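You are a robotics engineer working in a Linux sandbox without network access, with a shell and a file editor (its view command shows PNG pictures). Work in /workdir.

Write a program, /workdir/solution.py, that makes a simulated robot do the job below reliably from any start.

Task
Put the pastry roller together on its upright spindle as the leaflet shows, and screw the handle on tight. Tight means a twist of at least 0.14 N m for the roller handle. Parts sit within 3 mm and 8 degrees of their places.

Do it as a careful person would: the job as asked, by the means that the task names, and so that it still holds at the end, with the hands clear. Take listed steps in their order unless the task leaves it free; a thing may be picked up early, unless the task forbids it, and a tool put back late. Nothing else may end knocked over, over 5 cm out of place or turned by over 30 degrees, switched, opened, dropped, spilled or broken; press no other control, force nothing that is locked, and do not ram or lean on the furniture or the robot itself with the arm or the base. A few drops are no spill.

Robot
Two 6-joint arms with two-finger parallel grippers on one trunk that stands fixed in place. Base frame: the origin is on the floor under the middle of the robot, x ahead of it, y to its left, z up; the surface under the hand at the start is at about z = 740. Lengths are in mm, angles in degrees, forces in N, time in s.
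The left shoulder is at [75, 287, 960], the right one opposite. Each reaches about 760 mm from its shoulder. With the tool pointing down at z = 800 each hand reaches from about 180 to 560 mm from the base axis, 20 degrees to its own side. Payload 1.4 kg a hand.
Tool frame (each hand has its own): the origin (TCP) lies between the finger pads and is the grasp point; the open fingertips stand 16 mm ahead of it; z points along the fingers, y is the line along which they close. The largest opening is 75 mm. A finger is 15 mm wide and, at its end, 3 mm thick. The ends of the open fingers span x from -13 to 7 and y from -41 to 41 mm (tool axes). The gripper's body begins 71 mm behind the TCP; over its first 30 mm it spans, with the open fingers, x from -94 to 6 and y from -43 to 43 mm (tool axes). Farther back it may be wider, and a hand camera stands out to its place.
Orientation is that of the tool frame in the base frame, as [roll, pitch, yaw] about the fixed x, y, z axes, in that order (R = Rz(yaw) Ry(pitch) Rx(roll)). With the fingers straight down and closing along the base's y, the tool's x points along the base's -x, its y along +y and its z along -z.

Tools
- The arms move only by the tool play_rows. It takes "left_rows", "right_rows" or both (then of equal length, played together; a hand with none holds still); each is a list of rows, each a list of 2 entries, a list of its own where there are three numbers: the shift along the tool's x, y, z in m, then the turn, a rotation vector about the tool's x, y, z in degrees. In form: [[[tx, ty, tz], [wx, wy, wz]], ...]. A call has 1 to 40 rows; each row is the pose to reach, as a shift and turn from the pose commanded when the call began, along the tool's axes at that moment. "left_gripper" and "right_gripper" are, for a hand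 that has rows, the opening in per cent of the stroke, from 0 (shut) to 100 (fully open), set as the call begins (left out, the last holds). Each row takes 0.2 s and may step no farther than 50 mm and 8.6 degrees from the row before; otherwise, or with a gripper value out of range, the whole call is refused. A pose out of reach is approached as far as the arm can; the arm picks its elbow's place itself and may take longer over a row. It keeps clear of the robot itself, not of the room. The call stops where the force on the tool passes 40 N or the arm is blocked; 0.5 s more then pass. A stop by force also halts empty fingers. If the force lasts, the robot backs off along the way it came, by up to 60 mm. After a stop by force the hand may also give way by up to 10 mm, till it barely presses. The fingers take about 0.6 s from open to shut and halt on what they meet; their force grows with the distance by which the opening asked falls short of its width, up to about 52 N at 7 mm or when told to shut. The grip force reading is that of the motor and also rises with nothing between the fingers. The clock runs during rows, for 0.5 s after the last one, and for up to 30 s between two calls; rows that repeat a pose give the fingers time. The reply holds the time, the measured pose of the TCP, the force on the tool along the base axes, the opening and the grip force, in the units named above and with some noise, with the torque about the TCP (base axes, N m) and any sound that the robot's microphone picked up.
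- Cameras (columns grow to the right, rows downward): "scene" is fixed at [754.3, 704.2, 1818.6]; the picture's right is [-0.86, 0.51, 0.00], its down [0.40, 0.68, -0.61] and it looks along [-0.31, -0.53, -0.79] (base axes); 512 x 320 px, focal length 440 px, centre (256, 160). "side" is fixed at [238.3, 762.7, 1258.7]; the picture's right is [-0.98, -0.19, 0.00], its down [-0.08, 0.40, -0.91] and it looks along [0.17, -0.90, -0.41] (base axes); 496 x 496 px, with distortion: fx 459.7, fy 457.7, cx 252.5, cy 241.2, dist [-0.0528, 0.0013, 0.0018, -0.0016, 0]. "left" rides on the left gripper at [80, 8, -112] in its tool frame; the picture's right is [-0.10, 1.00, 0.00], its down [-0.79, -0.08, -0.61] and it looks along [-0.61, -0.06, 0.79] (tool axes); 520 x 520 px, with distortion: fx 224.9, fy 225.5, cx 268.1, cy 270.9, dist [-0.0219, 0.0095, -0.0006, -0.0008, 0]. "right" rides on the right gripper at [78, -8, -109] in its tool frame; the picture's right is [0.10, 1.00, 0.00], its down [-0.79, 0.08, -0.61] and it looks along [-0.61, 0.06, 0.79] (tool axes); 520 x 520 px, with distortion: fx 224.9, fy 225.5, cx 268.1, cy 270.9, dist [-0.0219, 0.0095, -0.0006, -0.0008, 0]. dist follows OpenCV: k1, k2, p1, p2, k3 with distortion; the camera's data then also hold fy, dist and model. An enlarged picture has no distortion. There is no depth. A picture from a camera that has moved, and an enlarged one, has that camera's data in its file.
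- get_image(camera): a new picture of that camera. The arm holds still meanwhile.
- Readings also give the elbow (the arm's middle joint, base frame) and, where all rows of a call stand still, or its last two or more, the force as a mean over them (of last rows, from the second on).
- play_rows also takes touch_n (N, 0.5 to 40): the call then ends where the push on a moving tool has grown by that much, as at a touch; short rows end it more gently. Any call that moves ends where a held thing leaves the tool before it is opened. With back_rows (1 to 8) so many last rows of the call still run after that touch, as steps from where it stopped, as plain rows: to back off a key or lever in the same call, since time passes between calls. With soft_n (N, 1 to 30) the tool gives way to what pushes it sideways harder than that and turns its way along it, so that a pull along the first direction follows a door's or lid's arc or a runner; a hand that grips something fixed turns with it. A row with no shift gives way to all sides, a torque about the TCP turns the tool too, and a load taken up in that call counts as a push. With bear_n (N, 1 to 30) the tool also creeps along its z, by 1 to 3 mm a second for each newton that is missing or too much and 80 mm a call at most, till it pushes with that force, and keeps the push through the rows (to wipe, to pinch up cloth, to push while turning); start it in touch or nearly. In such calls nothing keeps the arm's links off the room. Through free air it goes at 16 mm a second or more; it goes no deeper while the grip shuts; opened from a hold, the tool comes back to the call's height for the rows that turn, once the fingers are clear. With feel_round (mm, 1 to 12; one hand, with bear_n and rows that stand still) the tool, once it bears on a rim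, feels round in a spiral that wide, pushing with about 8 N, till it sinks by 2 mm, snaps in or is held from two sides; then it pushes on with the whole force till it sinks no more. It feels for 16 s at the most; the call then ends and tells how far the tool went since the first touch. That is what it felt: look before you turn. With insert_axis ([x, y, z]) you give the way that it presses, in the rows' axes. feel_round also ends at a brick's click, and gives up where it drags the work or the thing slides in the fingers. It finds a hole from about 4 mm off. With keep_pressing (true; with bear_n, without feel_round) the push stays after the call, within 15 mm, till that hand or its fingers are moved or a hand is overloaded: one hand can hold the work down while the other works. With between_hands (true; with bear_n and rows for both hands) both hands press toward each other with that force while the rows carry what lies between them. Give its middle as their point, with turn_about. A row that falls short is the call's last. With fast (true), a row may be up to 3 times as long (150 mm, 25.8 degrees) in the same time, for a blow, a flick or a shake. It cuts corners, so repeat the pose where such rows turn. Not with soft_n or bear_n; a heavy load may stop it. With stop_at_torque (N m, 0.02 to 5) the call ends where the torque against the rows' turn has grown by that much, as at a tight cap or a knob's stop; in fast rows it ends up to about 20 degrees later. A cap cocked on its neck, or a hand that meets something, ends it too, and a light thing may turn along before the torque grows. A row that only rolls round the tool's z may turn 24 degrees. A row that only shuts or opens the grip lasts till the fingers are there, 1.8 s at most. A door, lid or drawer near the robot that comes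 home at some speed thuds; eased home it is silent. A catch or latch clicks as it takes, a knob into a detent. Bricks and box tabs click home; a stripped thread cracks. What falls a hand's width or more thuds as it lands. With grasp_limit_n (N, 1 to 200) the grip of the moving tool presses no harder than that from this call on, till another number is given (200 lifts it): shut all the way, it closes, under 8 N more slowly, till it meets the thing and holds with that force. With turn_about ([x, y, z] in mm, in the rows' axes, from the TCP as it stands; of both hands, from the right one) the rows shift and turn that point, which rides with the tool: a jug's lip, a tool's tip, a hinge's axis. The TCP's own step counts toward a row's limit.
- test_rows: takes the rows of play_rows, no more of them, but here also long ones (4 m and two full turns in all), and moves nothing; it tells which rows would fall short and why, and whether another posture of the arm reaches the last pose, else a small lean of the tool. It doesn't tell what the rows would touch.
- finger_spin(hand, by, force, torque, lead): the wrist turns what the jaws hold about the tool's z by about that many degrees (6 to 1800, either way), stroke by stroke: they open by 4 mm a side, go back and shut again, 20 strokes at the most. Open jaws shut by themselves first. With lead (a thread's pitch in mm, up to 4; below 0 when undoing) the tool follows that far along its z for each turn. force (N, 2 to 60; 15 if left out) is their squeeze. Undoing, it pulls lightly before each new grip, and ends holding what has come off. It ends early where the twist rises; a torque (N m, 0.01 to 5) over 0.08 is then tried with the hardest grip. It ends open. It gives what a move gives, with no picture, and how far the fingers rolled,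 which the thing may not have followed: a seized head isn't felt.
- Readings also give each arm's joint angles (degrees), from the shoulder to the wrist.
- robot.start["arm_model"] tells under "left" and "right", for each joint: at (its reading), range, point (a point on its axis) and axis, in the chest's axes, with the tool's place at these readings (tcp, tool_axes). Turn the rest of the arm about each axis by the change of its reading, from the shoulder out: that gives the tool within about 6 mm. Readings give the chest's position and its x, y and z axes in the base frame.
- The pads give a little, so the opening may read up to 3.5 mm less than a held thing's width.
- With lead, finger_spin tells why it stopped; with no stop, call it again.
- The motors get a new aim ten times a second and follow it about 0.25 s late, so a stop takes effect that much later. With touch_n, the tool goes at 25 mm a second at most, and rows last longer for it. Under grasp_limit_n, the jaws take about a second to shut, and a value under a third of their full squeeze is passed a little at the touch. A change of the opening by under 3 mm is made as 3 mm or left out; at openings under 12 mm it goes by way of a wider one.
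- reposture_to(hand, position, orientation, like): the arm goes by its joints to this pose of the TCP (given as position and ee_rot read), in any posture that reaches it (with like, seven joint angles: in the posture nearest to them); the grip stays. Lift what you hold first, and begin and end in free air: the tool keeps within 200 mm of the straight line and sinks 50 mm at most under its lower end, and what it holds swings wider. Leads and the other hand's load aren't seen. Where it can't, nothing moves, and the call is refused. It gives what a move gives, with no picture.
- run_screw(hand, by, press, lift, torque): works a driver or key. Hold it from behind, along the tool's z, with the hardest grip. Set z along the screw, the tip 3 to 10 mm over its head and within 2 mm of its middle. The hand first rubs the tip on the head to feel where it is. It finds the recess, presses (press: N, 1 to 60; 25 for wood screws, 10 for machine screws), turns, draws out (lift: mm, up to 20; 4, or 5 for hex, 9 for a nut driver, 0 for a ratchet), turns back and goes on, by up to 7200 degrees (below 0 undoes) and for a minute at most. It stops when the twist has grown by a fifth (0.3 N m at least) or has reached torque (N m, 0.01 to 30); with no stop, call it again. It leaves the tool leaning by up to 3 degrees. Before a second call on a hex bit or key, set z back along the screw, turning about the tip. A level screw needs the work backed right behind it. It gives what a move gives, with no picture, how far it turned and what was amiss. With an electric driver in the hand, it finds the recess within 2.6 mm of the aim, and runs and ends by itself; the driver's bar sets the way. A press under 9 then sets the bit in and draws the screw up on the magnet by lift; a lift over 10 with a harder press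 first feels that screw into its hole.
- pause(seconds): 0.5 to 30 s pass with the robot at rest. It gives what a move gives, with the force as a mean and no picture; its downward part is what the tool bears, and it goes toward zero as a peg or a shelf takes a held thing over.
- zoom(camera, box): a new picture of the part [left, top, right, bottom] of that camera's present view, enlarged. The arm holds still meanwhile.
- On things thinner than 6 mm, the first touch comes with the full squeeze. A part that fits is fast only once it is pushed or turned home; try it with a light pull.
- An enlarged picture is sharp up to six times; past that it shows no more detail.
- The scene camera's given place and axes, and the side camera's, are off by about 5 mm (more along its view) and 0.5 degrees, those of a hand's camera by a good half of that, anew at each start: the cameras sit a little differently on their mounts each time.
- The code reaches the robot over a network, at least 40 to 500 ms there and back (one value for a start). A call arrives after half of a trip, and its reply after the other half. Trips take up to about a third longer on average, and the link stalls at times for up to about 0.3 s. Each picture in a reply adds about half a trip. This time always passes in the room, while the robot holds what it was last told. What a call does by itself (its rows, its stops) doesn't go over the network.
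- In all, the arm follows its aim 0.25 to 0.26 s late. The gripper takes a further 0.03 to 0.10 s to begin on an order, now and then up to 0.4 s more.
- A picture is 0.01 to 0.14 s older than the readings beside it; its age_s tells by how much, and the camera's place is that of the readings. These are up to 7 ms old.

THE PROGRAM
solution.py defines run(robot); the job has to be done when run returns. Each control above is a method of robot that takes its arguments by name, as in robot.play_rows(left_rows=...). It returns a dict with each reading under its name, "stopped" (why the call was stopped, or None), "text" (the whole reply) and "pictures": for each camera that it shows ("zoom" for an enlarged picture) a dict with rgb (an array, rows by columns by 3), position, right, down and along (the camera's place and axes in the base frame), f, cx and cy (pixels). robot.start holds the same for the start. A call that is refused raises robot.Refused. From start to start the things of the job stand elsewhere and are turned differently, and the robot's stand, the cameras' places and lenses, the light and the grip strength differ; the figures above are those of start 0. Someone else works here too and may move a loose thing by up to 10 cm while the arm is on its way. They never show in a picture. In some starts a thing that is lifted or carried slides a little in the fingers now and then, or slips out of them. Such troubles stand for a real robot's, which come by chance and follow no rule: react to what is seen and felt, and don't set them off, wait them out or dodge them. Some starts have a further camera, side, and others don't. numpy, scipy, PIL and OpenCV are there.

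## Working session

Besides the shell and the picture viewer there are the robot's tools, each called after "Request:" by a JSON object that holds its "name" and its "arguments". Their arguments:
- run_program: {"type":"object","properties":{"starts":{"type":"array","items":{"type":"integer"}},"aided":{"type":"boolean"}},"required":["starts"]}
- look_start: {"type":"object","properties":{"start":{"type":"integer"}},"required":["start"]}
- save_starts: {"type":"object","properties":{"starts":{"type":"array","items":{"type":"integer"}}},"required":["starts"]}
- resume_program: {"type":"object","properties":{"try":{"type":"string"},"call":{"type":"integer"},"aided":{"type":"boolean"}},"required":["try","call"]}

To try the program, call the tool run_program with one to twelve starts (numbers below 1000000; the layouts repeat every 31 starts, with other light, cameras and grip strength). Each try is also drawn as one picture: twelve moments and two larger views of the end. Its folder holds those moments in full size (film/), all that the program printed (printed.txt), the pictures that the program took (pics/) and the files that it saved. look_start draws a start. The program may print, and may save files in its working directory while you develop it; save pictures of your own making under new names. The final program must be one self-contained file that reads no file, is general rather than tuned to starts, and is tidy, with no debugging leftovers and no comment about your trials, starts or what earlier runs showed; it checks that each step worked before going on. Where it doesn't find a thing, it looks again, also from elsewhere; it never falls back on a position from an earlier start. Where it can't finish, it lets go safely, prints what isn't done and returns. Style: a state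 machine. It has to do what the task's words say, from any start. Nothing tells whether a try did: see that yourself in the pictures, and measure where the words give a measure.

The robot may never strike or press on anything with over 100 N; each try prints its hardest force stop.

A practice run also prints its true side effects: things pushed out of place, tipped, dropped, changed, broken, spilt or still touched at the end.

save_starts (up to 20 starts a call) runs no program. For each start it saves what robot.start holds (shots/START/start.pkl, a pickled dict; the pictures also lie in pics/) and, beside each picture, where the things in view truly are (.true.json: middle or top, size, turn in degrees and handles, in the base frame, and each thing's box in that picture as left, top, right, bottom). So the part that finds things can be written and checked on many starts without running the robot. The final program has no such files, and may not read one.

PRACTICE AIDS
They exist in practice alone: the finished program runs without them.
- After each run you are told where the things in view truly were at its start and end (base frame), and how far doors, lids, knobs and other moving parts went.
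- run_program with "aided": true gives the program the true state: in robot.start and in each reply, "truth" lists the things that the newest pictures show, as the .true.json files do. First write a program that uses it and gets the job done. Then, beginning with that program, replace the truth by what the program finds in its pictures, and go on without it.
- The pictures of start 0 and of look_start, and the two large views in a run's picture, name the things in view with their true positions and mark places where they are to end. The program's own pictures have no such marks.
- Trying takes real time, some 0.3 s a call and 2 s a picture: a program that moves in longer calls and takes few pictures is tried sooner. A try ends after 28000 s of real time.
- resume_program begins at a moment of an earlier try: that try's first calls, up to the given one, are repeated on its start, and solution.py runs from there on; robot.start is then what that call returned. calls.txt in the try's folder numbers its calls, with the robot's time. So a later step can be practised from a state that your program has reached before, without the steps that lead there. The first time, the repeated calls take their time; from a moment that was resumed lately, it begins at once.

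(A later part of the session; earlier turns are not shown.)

```bash
cd /workdir/dev; ls; wc -l src/*.py spy.py; cat src/g_job.py
```

```text
build.sh
c3.py
camerr.py
col.py
col2.py
common.py
det0.py
kp.py
lib0.py
m1.png
m2.png
o1.txt
o2.txt
p1.py
p2.py
p3.py
p4.py
p5.py
p6.py
p7.py
p8.py
p9.py
poseerr.pkl
q1.py
q2.py
q3.py
q4.py
show.py
sol.py
sol_old.py
spy.py
src
src_v3
stat1.py
stat2.py
t10.py
t11.py
t12.py
t13.py
t14.py
t15.py
t16.py
t17.py
t18.py
t19.py
t20.py
t21.py
t22.py
t23.py
t24.py
t25.py
t26.py
t3.py
t4.py
t5.py
t6.py
t7.py
t8.py
t9.py
t_ik.py
  157 src/a_geom.py
  212 src/b_view.py
  210 src/b_zoom.py
  170 src/c_arm.py
  148 src/d_survey.py
  182 src/e_room.py
  192 src/f_plan.py
  525 src/g_job.py
  134 spy.py
 1930 total
# ---------------------------------------------------------------------------- the state machine

# Where the left hand looks from (the right one mirrors it): place, heading and lean.
OUTLOOKS = (((300, 160, 1025), -10, 5), ((450, 230, 1025), -45, 16), ((470, 70, 1025), -10, 24),
            ((350, 90, 1025), -85, 18), ((260, 230, 900), -25, 8))
STEPS_ALLOWED, SETBACKS_ALLOWED = 500, 12
AIMS = (0, 1, -1, 0, 2, -2, 1, -1, 3, -3)  # steps along the line of sight, in which a picture tells least
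ENTERED, SEATED = 8.5, 3.6                 # gaps from collar to handle: on the thread, and screwed home
TIGHT = 0.14 * 1.4                         # N m, with a margin for the readings


@dataclass
class Visit:
    """What is known of one part's stay at the spindle."""
    arm: Arm
    hold: Hold
    yaw: float                                  # the hand's heading there
    misses: int = 0                             # how often the part has missed the tip
    returns: int = 0                            # how often the hand has come back to look for it
    stroke: float = 0.0                         # how far to each side the hand swings with the handle
    tops: dict = field(default_factory=dict)    # the collar's top, as seen from angles along that swing
    twists: list = field(default_factory=list)  # the torque read along each stroke
    squeeze: float = 10.0                       # the grip for turning it


class Job:
    """Each state is a method that does one step, checks it and returns the next state."""

    def __init__(self, robot):
        self.robot, self.bench = robot, Bench()
        self.arms = left, right = Arm(robot, "left"), Arm(robot, "right")
        left.partner, right.partner = right, left
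        self.arm, self.grasp, self.hold = left, None, None
        self.visit = None            # the last visit to the spindle, till its part is seen in place
        self.failed, self.setbacks = [], 0

    def run(self):
        state = self.calibrate
        for _ in range(STEPS_ALLOWED):
            try:
                state = state()
            except (Setback, self.robot.Refused) as setback:
                print(f"Setback: {setback}.")
                self.setbacks += 1
                state = self.recover
            if state is None:
                return
            if self.setbacks > SETBACKS_ALLOWED:
                break
        self.give_up()

    # ------------------------------------------------------------------------ shared moves

    @property
    def missing(self):
        return LEAFLET[len(self.bench.stack):]

    @property
    def wanted(self):
        return self.missing[0] if self.missing else HANDLE

    def way_to(self, goal):
        """A path for the working arm through free air to a posture."""
        arm = self.arm
        other = arm_balls(arm.partner, arm.partner.q, arm.partner.gap)
        load = self.hold.balls if self.hold else np.zeros((0, 4))

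        def room_at(q):
            return clearance(self.bench, arm, q, arm.gap, other, load)

        if not arm.aim_known and room_at(arm.q) > 15:
            arm.reset_aim(arm.q)
        return route(arm, goal, room_at)

    def travel(self, pose):
        self.arm.move(self.way_to(self.arm.path([pose])[0]))

    def park(self):
        self.arm.move(self.way_to(PARKED))

    def use(self, arm):
        if arm is not self.arm:
            self.park()
            self.arm = arm

    def settle(self, pose):
        """Come down on a pose from above, so that the joints' slack always lies the same way."""
        arm, high = self.arm, (pose[0] + 22 * UP, pose[1])
        above = arm.path([high])[0]
        aside = above + [1.3, 0, 0, 0, 2, -2]
        arm.move(self.way_to(aside) + joint_path([aside, above], 0.6) + arm.line(pose, 4.5, high))

    @property
    def gripping(self):
        return -7.5 < self.arm.gap - 2 * self.hold.kind.radius < 2

    def check_grip(self):
        if not self.gripping:
            raise Setback(f"the fingers stand {self.arm.gap} mm apart and hold no {self.hold.kind.name}")

    def let_go(self):
        self.arm.grip(2 * self.hold.kind.radius + 24)
        self.hold = None

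    def lift(self):
        self.arm.shift_by((HOVER + 5) * UP, 6.0, free=True)

    def draw_back(self):
        if not self.missing:
            self.arm.move(self.swing(0, 7.5))
        backward = unit(np.cross(UP, self.arm.pose[1][:, 1]))
        self.arm.shift_by(STAND_OFF * backward + 8 * UP, 8.0, free=True)

    # ------------------------------------------------------------------------ looking round

    def outlooks(self, arm):
        """Poses to look at the table from; after each setback they lie somewhat elsewhere."""
        way = level_direction(137.0 * self.setbacks) * min(self.setbacks, 1)
        poses = [((point + 25 * way) * [1, arm.side, 1], hand_axes((yaw + 18 * way[1]) * arm.side, lean))
                 for point, yaw, lean in OUTLOOKS]
        return [q for q in map(arm.joints_for, poses)
                if q is not None and off_platform(arm, arm_balls(arm, q, 75)) > 3]

    def overview(self):
        return View(self.robot.get_image(camera="scene")["pictures"]["scene"])

    def calibrate(self):
        """Look at the table from several places, to learn the arms' errors and find the parts."""
        for arm in self.arms:
            arm.reset_aim(PARKED)
            arm.grip(75)
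        views = [self.overview()]
        for arm in self.arms:
            arm.mount, fits = np.zeros(3), []
            for q in self.outlooks(arm):
                arm.move(joint_path([arm.q, q]))
                views.append(arm.look())
                if max(fits, default=(0,))[0] < 0.75:
                    tips = arm.pose[0] + (FINGERTIP + [[0, 38, 0], [0, -38, 0]]) @ arm.pose[1].T
                    shift, strength = fit_fingers(arm.zoom(tips, 16), arm.pose, arm.gap)
                    fits.append((strength, *(-shift @ arm.pose[1])))
            arm.mount = np.array(max(fits)[1:])
            arm.wood = np.median([view.wood for view in views if view.arm is arm], axis=0)
            arm.move(joint_path([arm.q, PARKED]))
        calibrate(self.arms, views)
        self.bench.plate, self.bench.things = take_stock(views)
        if self.bench.plate is None:
            raise Setback("the spindle's plate was not found")
        self.bench.chart(views)
        return self.choose

    def survey(self):
        """Look over the table again, with both hands, for what still lies there."""
        views = []
        for arm in self.arm, self.arm.partner:
            self.use(arm)
            for q in self.outlooks(arm):
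                arm.move(self.way_to(q))
                views.append(arm.look())
        self.bench.things = take_stock(views + [self.overview()], self.bench.plate)[1]
        self.bench.chart(views)
        found = sum(thing.kind is self.wanted for thing in self.bench.things)
        if self.visit and self.visit.returns < 2 and found < self.missing.count(self.wanted):
            return self.revisit
        return self.choose

    # ------------------------------------------------------------------------ fetching a part

    def choose(self):
        """Pick a part of the wanted kind and a way to take it, or else a neighbour that is in the way."""
        bench, kind, self.grasp = self.bench, self.wanted, None
        things = sorted((thing for thing in bench.things if thing.kind is kind), key=lambda thing: sum(
            flat_distance(thing.point, grasp.thing.point) < 15 for grasp in self.failed))
        things = things[:self.missing.count(kind)]
        if not things:
            raise Setback(f"no {kind.name} was found")
        self.grasp = plan_grasp(bench, self.arms, things, self.failed)
        if self.grasp is None:
            near = [other for other in bench.things
                    if other not in things and any(room_between(other, thing) < 35 for thing in things)]
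            self.grasp = plan_grasp(bench, self.arms, near, self.failed)
            if self.grasp is None:
                raise Setback(f"no way was found to take the {kind.name}")
            self.grasp.yaw = None
        self.use(self.grasp.arm)
        return self.approach

    def approach(self):
        """Go over the thing and see just where it and its neighbours lie."""
        arm, grasp, thing = self.arm, self.grasp, self.grasp.thing
        arm.grip(grasp.gap, grasp_limit_n=200)
        self.travel(grasp.pose(HOVER))
        expected = thing.point
        self.bench.update(arm.look(), expected)
        if flat_distance(thing.point, expected) > 25:
            return self.choose
        self.measure(thing, 11)
        if thing.kind is HANDLE:
            grasp.square_up()
        room = room_for(self.bench, grasp)
        if room is None or room < 0:
            self.failed.append(grasp)
            return self.choose
        return self.take

    def measure(self, thing, reach):
        """Fit a thing on the table in a close look, which also tells the table's height."""
        size = 36 if thing.kind is HANDLE else min(thing.kind.radius, 19)
        view = self.arm.zoom([thing.point], size + reach + 3)
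        point, axis, strength = best_fit(view, thing.kind, thing.point, thing.axis, reach, UP)
        if strength < FAINT:
            raise Setback(f"the {thing.kind.name} does not show where it was seen")
        self.arm.raise_by((thing.point - point)[2])
        thing.point = np.r_[point[:2], thing.point[2]]
        if thing.kind is HANDLE:
            thing.axis = unit(axis * [1, 1, 0])

    def take(self):
        """Go down round the thing till the fingertips touch the table, shut them and lift it."""
        arm, grasp, thing = self.arm, self.grasp, self.grasp.thing
        for _ in range(4):
            self.settle(grasp.pose(30.0))
            arm.nudge(grasp.pose(30.0), FINGERTIP, 1.2)
            arm.shift_by((grasp.pose(-2.0)[0] - arm.pose[0]) * UP, 3.0, touch_n=14)
            self.measure(thing, 6)
            miss = arm.pose[0] - grasp.pose()[0]
            ahead = miss @ unit(np.cross(grasp.axes[:, 1], UP))
            if (abs(ahead) < 5 if thing.kind is HANDLE else -3.5 < ahead < 2) and miss[2] < 4:
                break
        else:
            raise Setback(f"the fingers did not come down round the {thing.kind.name}")
        self.hold = Hold.of(thing, arm.pose)
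        arm.grip(0)
        self.bench.things.remove(thing)
        self.check_grip()
        self.lift()
        self.check_grip()
        if grasp.yaw is None:
            return self.lay_aside
        self.visit = Visit(arm, self.hold, grasp.yaw)
        return self.align

    def lay_aside(self):
        """Lay the held thing where it can be taken in a way that suits the spindle."""
        arm, hold = self.arm, self.hold
        point, axes = plan_spot(self.bench, arm, hold)
        self.travel((point + HOVER * UP, axes))
        self.check_grip()
        arm.follow(arm.line((point + 12 * UP, axes), 6.0))
        arm.follow(arm.line((point - 3 * UP, axes), 2.0), touch_n=12)
        thing, height = hold.thing(arm.pose), hold.thing((point, axes)).point[2]
        axis = unit(thing.axis * [1, 1, 0]) if thing.kind is HANDLE else UP
        self.bench.things.insert(0, Thing(thing.kind, np.r_[thing.point[:2], height], axis))
        self.let_go()
        self.visit = None
        self.lift()
        return self.choose

    # ------------------------------------------------------------------------ putting a part on the spindle

    def sight(self, reach):
        """Fit the held part and the spindle's tip in one close look."""
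        arm, hold = self.arm, self.hold
        part, axes = hold.thing(arm.pose), arm.pose[1]
        top, low = (25, 14) if hold.kind is HANDLE else (4, 28)
        view = arm.zoom([part.point + top * UP, arm.tip - low * UP], 12 + reach)
        point, axis, strength = best_fit(view, hold.kind, part.point, part.axis, 5, axes[:, 1],
                                         axes @ hold.lay)
        if strength < FAINT:
            raise Setback(f"the {hold.kind.name} does not show in the fingers")
        hold.point, hold.axis = (point - arm.pose[0]) @ axes, axis @ axes
        shape = capped_tip_shape if hold.kind is HANDLE else tip_shape
        for reach in (reach, 18):
            tip, _, strength = fit_tip(view, arm.tip, reach, shape)
            if strength > FAINT + 0.05:
                arm.tip = tip
                return
        raise Setback("the spindle's tip does not show")

    def sight_closely(self):
        """Fit the handle's steel end and the tip right under it, in a still closer look."""
        arm, hold, reach = self.arm, self.hold, (3, 3, 6, 1, 2)
        foot, axes = hold.foot(arm.pose), arm.pose[1]
        view = arm.zoom([foot + 10 * UP, arm.tip - 19 * UP], 8)
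        seen, _, strength = fit_upright(view, ferrule_shape, foot, axes @ hold.up, reach)
        tip, _, tip_strength = fit_upright(view, capped_tip_shape, arm.tip, UP, reach)
        if min(strength, tip_strength) > FAINT:
            hold.point, arm.tip = hold.point + (seen - foot) @ axes, tip

    @property
    def aim(self):
        """Where to set the held part's foot: on the tip, or after a miss a little before or behind it."""
        step = 1.3 if self.hold.kind is HANDLE else 2.5
        return self.arm.tip + step * AIMS[self.visit.misses] * level_direction(self.visit.yaw)

    def centre(self, point):
        """Nudge the held part plumb over a point, and say how far off it stays."""
        arm, hold = self.arm, self.hold
        foot = hold.foot(arm.pose)
        return arm.nudge(hold.standing(np.r_[point[:2], foot[2]], self.visit.yaw),
                         (foot - arm.pose[0]) @ arm.pose[1], 0.5 if hold.kind is HANDLE else 1.0)

    def lower_to(self, height, step, **options):
        """Move the held part's foot straight to a height over the spindle's tip."""
        self.arm.shift_by((self.arm.tip - self.hold.foot(self.arm.pose) + height) * UP, step, **options)
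        self.check_grip()

    def align(self):
        """Bring the held part over the spindle's tip, upright."""
        arm, hold = self.arm, self.hold
        known = arm.tip is not None and (hold.kind is not HANDLE or self.visit.misses > 0)
        if arm.tip is None:
            arm.tip = self.bench.on_spindle(TIP)
        for _ in range(5):
            self.settle(hold.standing(self.aim + (11 if known else 20) * UP, self.visit.yaw))
            self.check_grip()
            self.sight(7 if known else 15)
            known = True
            if (flat_distance(hold.foot(arm.pose), self.aim) < 6
                    and angle_between(arm.pose[1] @ hold.up, UP) < 3 and self.centre(self.aim) < 1.5):
                return self.enter
        raise Setback(f"the {hold.kind.name} did not come over the spindle's tip")

    def enter(self):
        """Lower the part over the tip; the handle, which has little play, after another look."""
        arm, hold = self.arm, self.hold
        if hold.kind is HANDLE:
            if (hold.foot(arm.pose) - arm.tip)[2] > 6:
                self.lower_to(4.0, 3.0)
            self.sight_closely()
            self.centre(self.aim)
        self.lower_to(-7.0, 1.5, touch_n=18)
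        if hold.kind is HANDLE:
            if self.see_joint()[1] < ENTERED:
                return self.engage
        elif hold.foot(arm.pose)[2] < arm.tip[2] - 4:
            return self.thread
        return self.retry

    def retry(self):
        """Lift a part that has missed the tip, for another try."""
        self.lower_to(12.0, 3.0)
        self.visit.misses += 1
        if self.visit.misses == len(AIMS):
            raise Setback(f"the {self.hold.kind.name} does not go over the spindle's tip")
        return self.align

    def thread(self):
        """Bring the ring down the shaft as far as the hand can go, and let it slide home."""
        arm, hold = self.arm, self.hold
        low = arm.tip[2] - min(TIP - self.bench.top - 4, 76)
        goal = hold.standing(np.r_[hold.foot(arm.pose)[:2], low], self.visit.yaw)
        arm.follow(arm.line(goal, 3.0), touch_n=20)
        self.let_go()
        self.draw_back()
        return self.inspect

    def inspect(self):
        """See that the ring rests on the stack."""
        arm, kind = self.arm, self.wanted
        seat = arm.tip + (self.bench.top + kind.height / 2 - TIP) * UP
        view = arm.zoom([seat], 34)
        point = fit_part(view, kind, seat, UP, 8)[0]
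        if colour_on_top(view, kind, point) != kind.colour or abs(point[2] - seat[2]) > 6:
            raise Setback(f"the {kind.name} does not show on the stack")
        self.bench.stack.append(kind)
        self.visit = None
        return self.choose

    # ------------------------------------------------------------------------ screwing the handle on

    def see_joint(self):
        """The collar's top, and the gap that is left between it and the handle."""
        arm = self.arm
        if self.hold:
            foot, reach, most = self.hold.foot(arm.pose), 4.0, 20.0
        else:
            foot, reach, most = arm.tip - 5 * UP, 10.0, 12.0
        view = arm.zoom([foot - (most + 5) * UP, foot + 8 * UP], 15 + reach)
        foot, gap, strength = fit_joint(view, foot, reach, most)
        if strength < FAINT:
            raise Setback("the handle does not show on the spindle")
        return foot - gap * UP, gap

    def swing(self, end, step, height=4.0):
        """The path on which the hand goes round the spindle, to an angle from the visit's heading."""
        arm, visit = self.arm, self.visit
        start = wrap(heading(np.cross(arm.pose[1][:, 1], UP)) - visit.yaw)
        angles = np.linspace(start, end, int(abs(end - start) / step) + 2)[1:]
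        known, tops = zip(*sorted(visit.tops.items()))
        feet = np.array([np.interp(angles, known, way) for way in np.array(tops).T]).T + height * UP
        return arm.path([visit.hold.standing(foot, visit.yaw + angle) for foot, angle in zip(feet, angles)])

    def engage(self):
        """Turn the handle back and then on, and try with a light pull whether its thread has caught."""
        arm, visit = self.arm, self.visit
        visit.stroke = half_stroke(self.bench, arm, self.hold) or 35
        visit.tops = {0: arm.tip + (SHOULDER - TIP) * UP}
        self.bench.stack.append(HANDLE)
        for end in visit.stroke, -visit.stroke:
            arm.follow(self.swing(end, 5.0, 1.0))
            self.check_grip()
        low = arm.pose[0][2]
        for _ in range(3):
            if arm.pose[0][2] < low + 4:
                arm.shift_by((low + 9 - arm.pose[0][2]) * UP, 2.0, touch_n=12)
        try:
            caught = self.see_joint()[1] < ENTERED
        finally:
            arm.shift_by((low - arm.pose[0][2]) * UP, 2.0, touch_n=12)
        if not caught:
            self.bench.stack.pop()
            return self.retry
        self.let_go()
        return self.regrip

    def regrip(self):
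        """Swing back round the handle with open fingers and take it again, lightly."""
        arm, visit, hold = self.arm, self.visit, self.visit.hold
        hold.point, hold.axis = np.array([hold.point[0], 0, 2.5]), unit(hold.axis * [1, 0, 1])
        for end in -visit.stroke, visit.stroke:
            if end not in visit.tops:
                arm.move(self.swing(end, 7.5))
                visit.tops[end] = self.see_joint()[0]
        arm.move(self.swing(visit.stroke, 7.5))
        self.hold = hold
        arm.grip(0, grasp_limit_n=visit.squeeze)
        self.check_grip()
        return self.screw

    def screw(self):
        """One stroke.  The light grip is a clutch: a tight handle presses the fingers apart and slips by."""
        arm, visit, gaps, twists = self.arm, self.visit, [], []
        path = self.swing(-visit.stroke, 5.0)
        for piece in path[:-9], path[-9:-6], path[-6:-3], path[-3:]:
            arm.follow(piece)
            gaps.append(arm.gap)
            twists.append(arm.twist)
        self.let_go()
        visit.twists.append(twists)
        if np.ptp(gaps) > 1.4:
            idle = np.percentile(visit.twists, 30, axis=0)
            if max(twists - idle) > TIGHT and self.see_joint()[1] < SEATED:
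                return self.finish
            visit.squeeze = min(visit.squeeze + 2, 20)
        if len(visit.twists) % 24 == 0:
            raise Setback("the handle does not come tight")
        return self.regrip

    def finish(self):
        self.draw_back()
        self.park()
        print("The roller is assembled and its handle is tight.")

    # ------------------------------------------------------------------------ setbacks

    def back_off(self):
        """Open empty fingers, and bring the hand into free air: off the spindle, or up from the table."""
        arm = self.arm
        if self.hold and not (self.missing and self.gripping):
            self.let_go()
        point = arm.pose[0]
        if self.bench.plate and flat_distance(point, self.bench.plate.point) < 35 and point[2] > SEAT:
            if self.hold:
                arm.shift_by(max(TIP + 30 - self.hold.foot(arm.pose)[2], 0) * UP, 3.0, touch_n=20)
            else:
                self.draw_back()
        elif point[2] < TABLE + 70:
            arm.shift_by((TABLE + 75 - point[2]) * UP, 4.0, touch_n=20)

    def recover(self):
        """Get clear; then put down what is still in the fingers, or look for what is not."""
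        if self.grasp:
            self.failed.append(self.grasp)
            self.grasp = None
        self.back_off()
        if self.bench.plate is None:
            return self.calibrate
        if self.hold:
            return self.lay_aside
        return self.survey if self.missing else self.revisit

    def revisit(self):
        """Go back to the spindle, to see whether the part that was brought there is on it."""
        visit, handle = self.visit, self.wanted is HANDLE
        self.use(visit.arm)
        arm, visit.returns = self.arm, visit.returns + 1
        if arm.tip is None:
            arm.tip = self.bench.on_spindle(TIP)
        yaw = visit.yaw + 10 * (-1) ** visit.returns * (not handle)
        pose = visit.hold.standing(arm.tip + max(self.bench.top - TIP, -60) * UP * (not handle), yaw)
        arm.grip(75)
        self.travel((pose[0] - STAND_OFF * level_direction(yaw), pose[1]))
        if not handle:
            return self.inspect
        self.bench.stack = list(LEAFLET[:-1])
        top, gap = self.see_joint()
        if gap > ENTERED:
            raise Setback("the handle is not on its thread")
        self.bench.stack.append(HANDLE)
        visit.stroke, visit.tops = visit.stroke or 35, {0: top}
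        arm.move(arm.line(visit.hold.standing(top + 4 * UP, yaw), 6.0))
        return self.regrip

    def set_down(self):
        """Lower the held thing where the hand is, till it touches, and let go of it."""
        self.arm.shift_by((TABLE + 10 - self.arm.pose[0][2]) * UP, 4.0, touch_n=12)
        self.let_go()
        self.back_off()

    def give_up(self):
        """Put down what is held, draw the hand clear and tell what is left undone."""
        steps = self.back_off, self.lay_aside, self.set_down, self.park
        for step in steps if self.bench.plate else ():
            try:
                if self.hold or step in (self.back_off, self.park):
                    step()
            except (Setback, self.robot.Refused) as setback:
                print(f"While drawing clear: {setback}.")
        undone = [f"the {kind.name} is not on" for kind in self.missing] + ["the handle is not tight"]
        print(f"Not done: {'; '.join(undone)}.")


def run(robot):
    Job(robot).run()
```

```bash
cd /workdir/dev; cat src/a_geom.py src/c_arm.py
```

```text
"""Assemble the pastry roller on its upright spindle and screw its handle tight.

Lengths are in mm, angles in degrees and forces in N.  A pose is a pair (point, axes).
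"""
from dataclasses import dataclass, field
from functools import lru_cache
from itertools import combinations, product

import cv2
import numpy as np
from scipy import ndimage
from scipy.optimize import least_squares, linear_sum_assignment, nnls
from scipy.spatial.transform import Rotation

# ---------------------------------------------------------------------------- the job

TABLE = 740.0
UP = np.array([0.0, 0.0, 1.0])


@dataclass(frozen=True)
class Kind:
    """A sort of part: its outer size and the colour by which it is told."""
    name: str
    colour: str
    radius: float
    height: float


CRIMPER = Kind("crimping wheel", "brass", 26.0, 12.0)
SPIKED = Kind("spiked wheel", "pale", 26.0, 12.0)
LONG = Kind("long spacer", "blue", 11.0, 18.0)
SHORT = Kind("short spacer", "red", 11.0, 10.0)
COLLAR = Kind("end collar", "pale", 13.0, 9.0)
HANDLE = Kind("roller handle", "orange", 15.0, 75.0)
PLATE = Kind("spindle plate", "navy", 60.0, 8.0)

# The leaflet's order on the spindle, from the bottom up.
LEAFLET = (CRIMPER, LONG, SPIKED, SHORT, SPIKED, SHORT, SPIKED, LONG, CRIMPER, COLLAR, HANDLE)

SEAT = TABLE + 83.0       # where the first wheel rests
SHOULDER = TABLE + 208.0  # where the plain shaft ends and its thread begins
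TIP = TABLE + 218.0
SHAFT_RADIUS, FERRULE_RADIUS = 5.0, 13.94

FINGERTIP = np.array([7.0, 0.0, 16.0])  # midway between the fingers' near corners, tool axes

# ---------------------------------------------------------------------------- geometry


def unit(v):
    return np.asarray(v, float) / np.linalg.norm(v, axis=-1, keepdims=True)


def turn(vector):
    """The rotation matrix of a rotation vector."""
    return cv2.Rodrigues(np.radians(np.asarray(vector, float)))[0]


def turn_vector(matrix):
    return Rotation.from_matrix(matrix).as_rotvec(degrees=True)


def turn_between(a, b):
    """The least rotation that takes direction a to direction b."""
    axis = np.cross(a, b)
    size = np.linalg.norm(axis)
    return turn(axis / max(size, 1e-9) * np.degrees(np.arctan2(size, np.dot(a, b))))


def angle_between(a, b):
    return np.degrees(np.arccos(np.clip(np.dot(unit(a), unit(b)), -1, 1)))


def heading(v):
    return np.degrees(np.arctan2(v[1], v[0]))


def level_direction(yaw):
    return np.array([np.cos(np.radians(yaw)), np.sin(np.radians(yaw)), 0.0])


def wrap(angle, period=360.0):
    return (angle + period / 2) % period - period / 2


def flat_distance(a, b):
    return np.linalg.norm(np.asarray(a)[..., :2] - np.asarray(b)[..., :2], axis=-1)


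def hand_axes(yaw, lean):
    """Tool axes with the fingers leaning from the plumb line toward yaw and closing level."""
    return turn([0, 0, yaw]) @ turn([0, 180 - lean, 0])


def between(a, b, step=30.0, swing=6.0):
    """Poses along the straight way from pose a to pose b, without a itself."""
    shift, spin = b[0] - a[0], turn_vector(b[1] @ a[1].T)
    n = int(max(1, np.ceil(np.linalg.norm(shift) / step), np.ceil(np.linalg.norm(spin) / swing)))
    return [(a[0] + shift * k / n, turn(spin * k / n) @ a[1]) for k in range(1, n + 1)]


# ---------------------------------------------------------------------------- the arm's build

UPPER_ARM, FOREARM, WRIST_LINK = 264.0, 252.25, 74.0
SHOULDER_OUT, ELBOW_BEND = 20.0, 13.76
WRIST = np.array([-44.1, 0.0, -166.3])  # where the last two axes cross, in the tool frame
RANGES = np.array([[-148, 173], [-88, 118], [2, 175], [-88, 88], [2, 178], [-118, 118]], float)


def arm_root(side):
    """The first joint's axis at shoulder height; side is 1 for left and -1 for right."""
    return np.array([60.0, 300.0 * side, 960.0])


def arm_chain(side, q):
    """Shoulder, elbow and both wrist points, and the tool's axes, for joint angles q."""
    swing = turn([0, 0, -side * q[0]])
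    slope = np.radians([90, q[1], q[1] + q[2] - ELBOW_BEND, q[1] + q[2] + q[3]])
    links = np.c_[np.sin(slope), np.zeros(4), np.cos(slope)]
    links *= np.array([SHOULDER_OUT, UPPER_ARM, FOREARM, WRIST_LINK])[:, None]
    axes = (swing @ turn([0, np.degrees(slope[3]), 0]) @ turn([side * (90 - q[4]), 0, 0])
            @ turn([0, 0, -side * q[5]]))
    return arm_root(side) + np.cumsum(links, axis=0) @ swing.T, axes


def forward(side, q):
    points, axes = arm_chain(side, q)
    return points[3] - axes @ WRIST, axes


def inverse(side, pose):
    """Joint angles for a pose, and by how much the arm could still stretch there."""
    wrist = pose[0] + pose[1] @ WRIST - arm_root(side)
    swing = heading(wrist)
    axes = turn([0, 0, -swing]) @ pose[1]
    pitch = np.arctan2(axes[0, 2], axes[2, 2]) % (2 * np.pi)
    splay = -np.degrees(np.arcsin(np.clip(axes[1, 2], -1, 1)))
    roll = heading((turn([-splay, 0, 0]) @ turn([0, -np.degrees(pitch), 0]) @ axes)[:, 0])
    out = np.hypot(wrist[0], wrist[1]) - SHOULDER_OUT - WRIST_LINK * np.sin(pitch)
    rise = wrist[2] - WRIST_LINK * np.cos(pitch)
    span = np.hypot(out, rise)
    fold = np.arccos(np.clip((span ** 2 - UPPER_ARM ** 2 - FOREARM ** 2)
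                             / (2 * UPPER_ARM * FOREARM), -1, 1))
    lift = np.arctan2(out, rise) - np.arctan2(FOREARM * np.sin(fold),
                                              UPPER_ARM + FOREARM * np.cos(fold))
    lift, fold, pitch = np.degrees([lift, fold, pitch])
    q = [-side * swing, lift, fold + ELBOW_BEND, pitch - lift - fold - ELBOW_BEND,
         90 - side * splay, -side * roll]
    return np.array(q), UPPER_ARM + FOREARM - span


def wrist_error(side, q, offsets):
    """How the hand is turned from its reading when the wrist's joints are off by offsets."""
    return arm_chain(side, q + np.r_[0, 0, 0, offsets])[1] @ arm_chain(side, q)[1].T


# ---------------------------------------------------------------------------- the arms

# A joint's aim less its reading, while the joint turns back and while it turns forth.
TRAILING = np.array([[-0.36, -1.9, -1.1, -1.25, -1.1, -0.75], [0.3, 1.3, 1.05, 1.05, 1.1, 0.75]])


class Setback(Exception):
    """A step did not work out; the message says what was seen or felt."""


class Arm:
    """An arm with its calibration, and moves that allow for the friction in its joints."""

    def __init__(self, robot, name):
        self.robot, self.name, self.side = robot, name, 1 if name == "left" else -1
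        self.offsets = np.zeros(3)  # zero errors of the wrist's joints
        self.shift = np.zeros(3)    # from the TCP as read to the true one
        self.mount = np.zeros(3)    # from the camera's given place to its true one, tool axes
        self.lag, self.forth = TRAILING.copy(), np.zeros(6, int)
        self.lens = self.wood = self.partner = None
        self.tip = None             # where this arm's camera last saw the spindle's tip
        self.note(robot.start)
        self.aim, self.aim_known = self.read, False

    def note(self, reply):
        axes = Rotation.from_euler("xyz", reply[self.name + "_ee_rot"], degrees=True).as_matrix()
        self.read = np.array(reply[self.name + "_position"], float), axes
        self.q = inverse(self.side, self.read)[0]
        self.gap = reply[self.name + "_finger_gap"]
        self.twist = reply[self.name + "_ft_torque"][2]
        self.reply = reply

    def pose_at(self, q):
        point, axes = forward(self.side, q)
        return point + self.shift, wrist_error(self.side, q, self.offsets) @ axes

    @property
    def pose(self):
        return self.pose_at(self.q)

    def raise_by(self, height):
        """Mend the calibration when the hand turns out to be so much higher than thought."""
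        self.shift = self.shift + height * UP
        if self.tip is not None:
            self.tip = self.tip + height * UP

    def bearing(self, point):
        return heading(point - arm_root(self.side))

    def joints_for(self, pose, spare=3.0, slack=2.0):
        """The joint readings that put the tool truly at a pose; None if there are none.

        The joints keep spare degrees from their stops, and the arm some slack to stretch.
        """
        axes = pose[1]
        for _ in range(3):
            q, stretch = inverse(self.side, (pose[0] - self.shift, axes))
            axes = wrist_error(self.side, q, self.offsets).T @ pose[1]
        inside = np.all(q > RANGES[:, 0] + spare) and np.all(q < RANGES[:, 1] - spare)
        return q if inside and stretch > slack else None

    def line(self, goal, step, start=None):
        """The joint path along the straight way to a pose."""
        return self.path(between(start or self.pose, goal, step, max(step / 4, 1.0)))

    def path(self, poses):
        path = [self.joints_for(pose, 1.5, 0.7) for pose in poses]
        if any(q is None for q in path):
            raise Setback(f"the {self.name} arm can't reach that way")
        return path

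    def play(self, aims, **options):
        """Command a run of poses, and say whether all were played."""
        steps = [step for a, b in zip([self.aim] + aims, aims) for step in between(a, b, 45.0, 8.0)]
        for first in range(0, len(steps), 40):
            point, axes = self.aim
            rows = [[((p - point) @ axes / 1000).tolist(), turn_vector(axes.T @ r).tolist()]
                    for p, r in steps[first:first + 40]]
            self.note(self.robot.play_rows(**{self.name + "_rows": rows}, **options))
            self.aim = steps[first + len(rows) - 1]
            stopped = self.reply["stopped"]
            # A row that falls short ends the call too, but only the reply's text says so.
            if (stopped or "out of reach" in self.reply["text"]
                    or np.linalg.norm(self.aim[0] - self.read[0]) > 45):
                self.aim, self.aim_known = self.read, "now the measured one" in (stopped or "")
                return False
        return True

    def follow(self, path, free=False, **options):
        """Go along a joint path, each joint led by as much as it trails; say whether it got there.

        A move through free air also shows by how much the joints trail at present.
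        """
        aims, last, run = [], self.q, np.zeros(6)
        lag = inverse(self.side, self.aim)[0] - self.q  # a joint that stays put keeps its aim
        for q in path:
            turning = abs(q - last) > 0.02
            forth = np.where(turning, q > last, self.forth).astype(int)
            lag = np.where(turning | (not self.aim_known), self.lag[forth, range(6)], lag)
            if not aims:
                aims.append(forward(self.side, last + lag))
            aims.append(forward(self.side, q + lag))
            run = np.where(forth == self.forth, run, 0) + abs(q - last)
            last, self.forth = q, forth
        done = self.play(aims + [aims[-1]] * min(len(path), 2), **options)
        if done and free and self.aim_known:
            self.lag[self.forth, range(6)] += 0.8 * np.clip(last - self.q, -1, 1) * (run > 1.2)
        return done

    def move(self, path, **options):
        """Follow a path that should be free."""
        if not self.follow(path, free=True, **options):
            raise Setback(f"the {self.name} arm was held up: "
                          f"{self.reply['stopped'] or 'a pose was out of its reach'}")

    def shift_by(self, shift, step, **options):
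        return self.follow(self.line((self.pose[0] + shift, self.pose[1]), step), **options)

    def nudge(self, pose, local, within):
        """Creep up on a nearby pose till a point of the tool is plumb over its place there.

        Each joint only turns on the way that it last went, in which friction has no slack.
        """
        def error(q):
            point, axes = self.pose_at(q)
            return np.r_[point - pose[0] + (axes - pose[1]) @ local,
                         turn_vector(axes @ pose[1].T)] * [1, 1, 0.2, 0.3, 0.3, 0.1]

        for _ in range(4):
            off, ways = error(self.q), np.diag(2.0 * self.forth - 1)
            slopes = np.array([error(self.q + way) - off for way in ways]).T
            steps = nnls(np.r_[slopes, 0.5 * np.eye(6)], np.r_[-off, np.zeros(6)])[0]
            if np.linalg.norm(off[:2]) < within or np.linalg.norm((slopes @ steps)[:2]) < within / 2:
                break
            self.follow([self.q + steps @ ways])
        return np.linalg.norm(error(self.q)[:2])

    def reset_aim(self, q):
        """Command a posture outright, so that the aim is known again."""
        aim = forward(self.side, q)
        self.robot.reposture_to(
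            hand=self.name, position=aim[0].tolist(),
            orientation=Rotation.from_matrix(aim[1]).as_euler("xyz", degrees=True).tolist())
        self.note(self.robot.pause(seconds=0.8))
        self.aim, self.aim_known = aim, True

    def grip(self, gap, **options):
        """Set the fingers to an opening, with the arm at rest."""
        opening = {self.name + "_gripper": float(np.clip(gap / 0.75, 0, 100))}
        self.play([self.aim] * 6, **opening, **options)

    def look(self):
        """A wide picture from the hand's camera."""
        picture = self.robot.get_image(camera=self.name)["pictures"][self.name]
        self.lens = View(picture, self, self.wood)
        return self.lens

    def zoom(self, points, margin):
        """An enlarged picture that shows some points with a margin round them."""
        (point, axes), (then, then_axes) = self.pose, self.pose_at(self.lens.q)
        self.lens.correct(self.offsets, self.shift)
        points = then + (np.array(points) - point) @ axes @ then_axes.T
        pixels = self.lens.pixels(points)
        margin *= self.lens.focal[0] / ((points - self.lens.origin) @ self.lens.axes[:, 2]).min()
        half = np.clip(np.ptp(pixels, axis=0).max() / 2 + margin, 44, 255)
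        middle = np.clip((pixels.min(axis=0) + pixels.max(axis=0)) / 2, half, self.lens.size - half)
        reply = self.robot.zoom(camera=self.name, box=np.r_[middle - half, middle + half].tolist())
        return View(reply["pictures"]["zoom"], self, self.wood)
```

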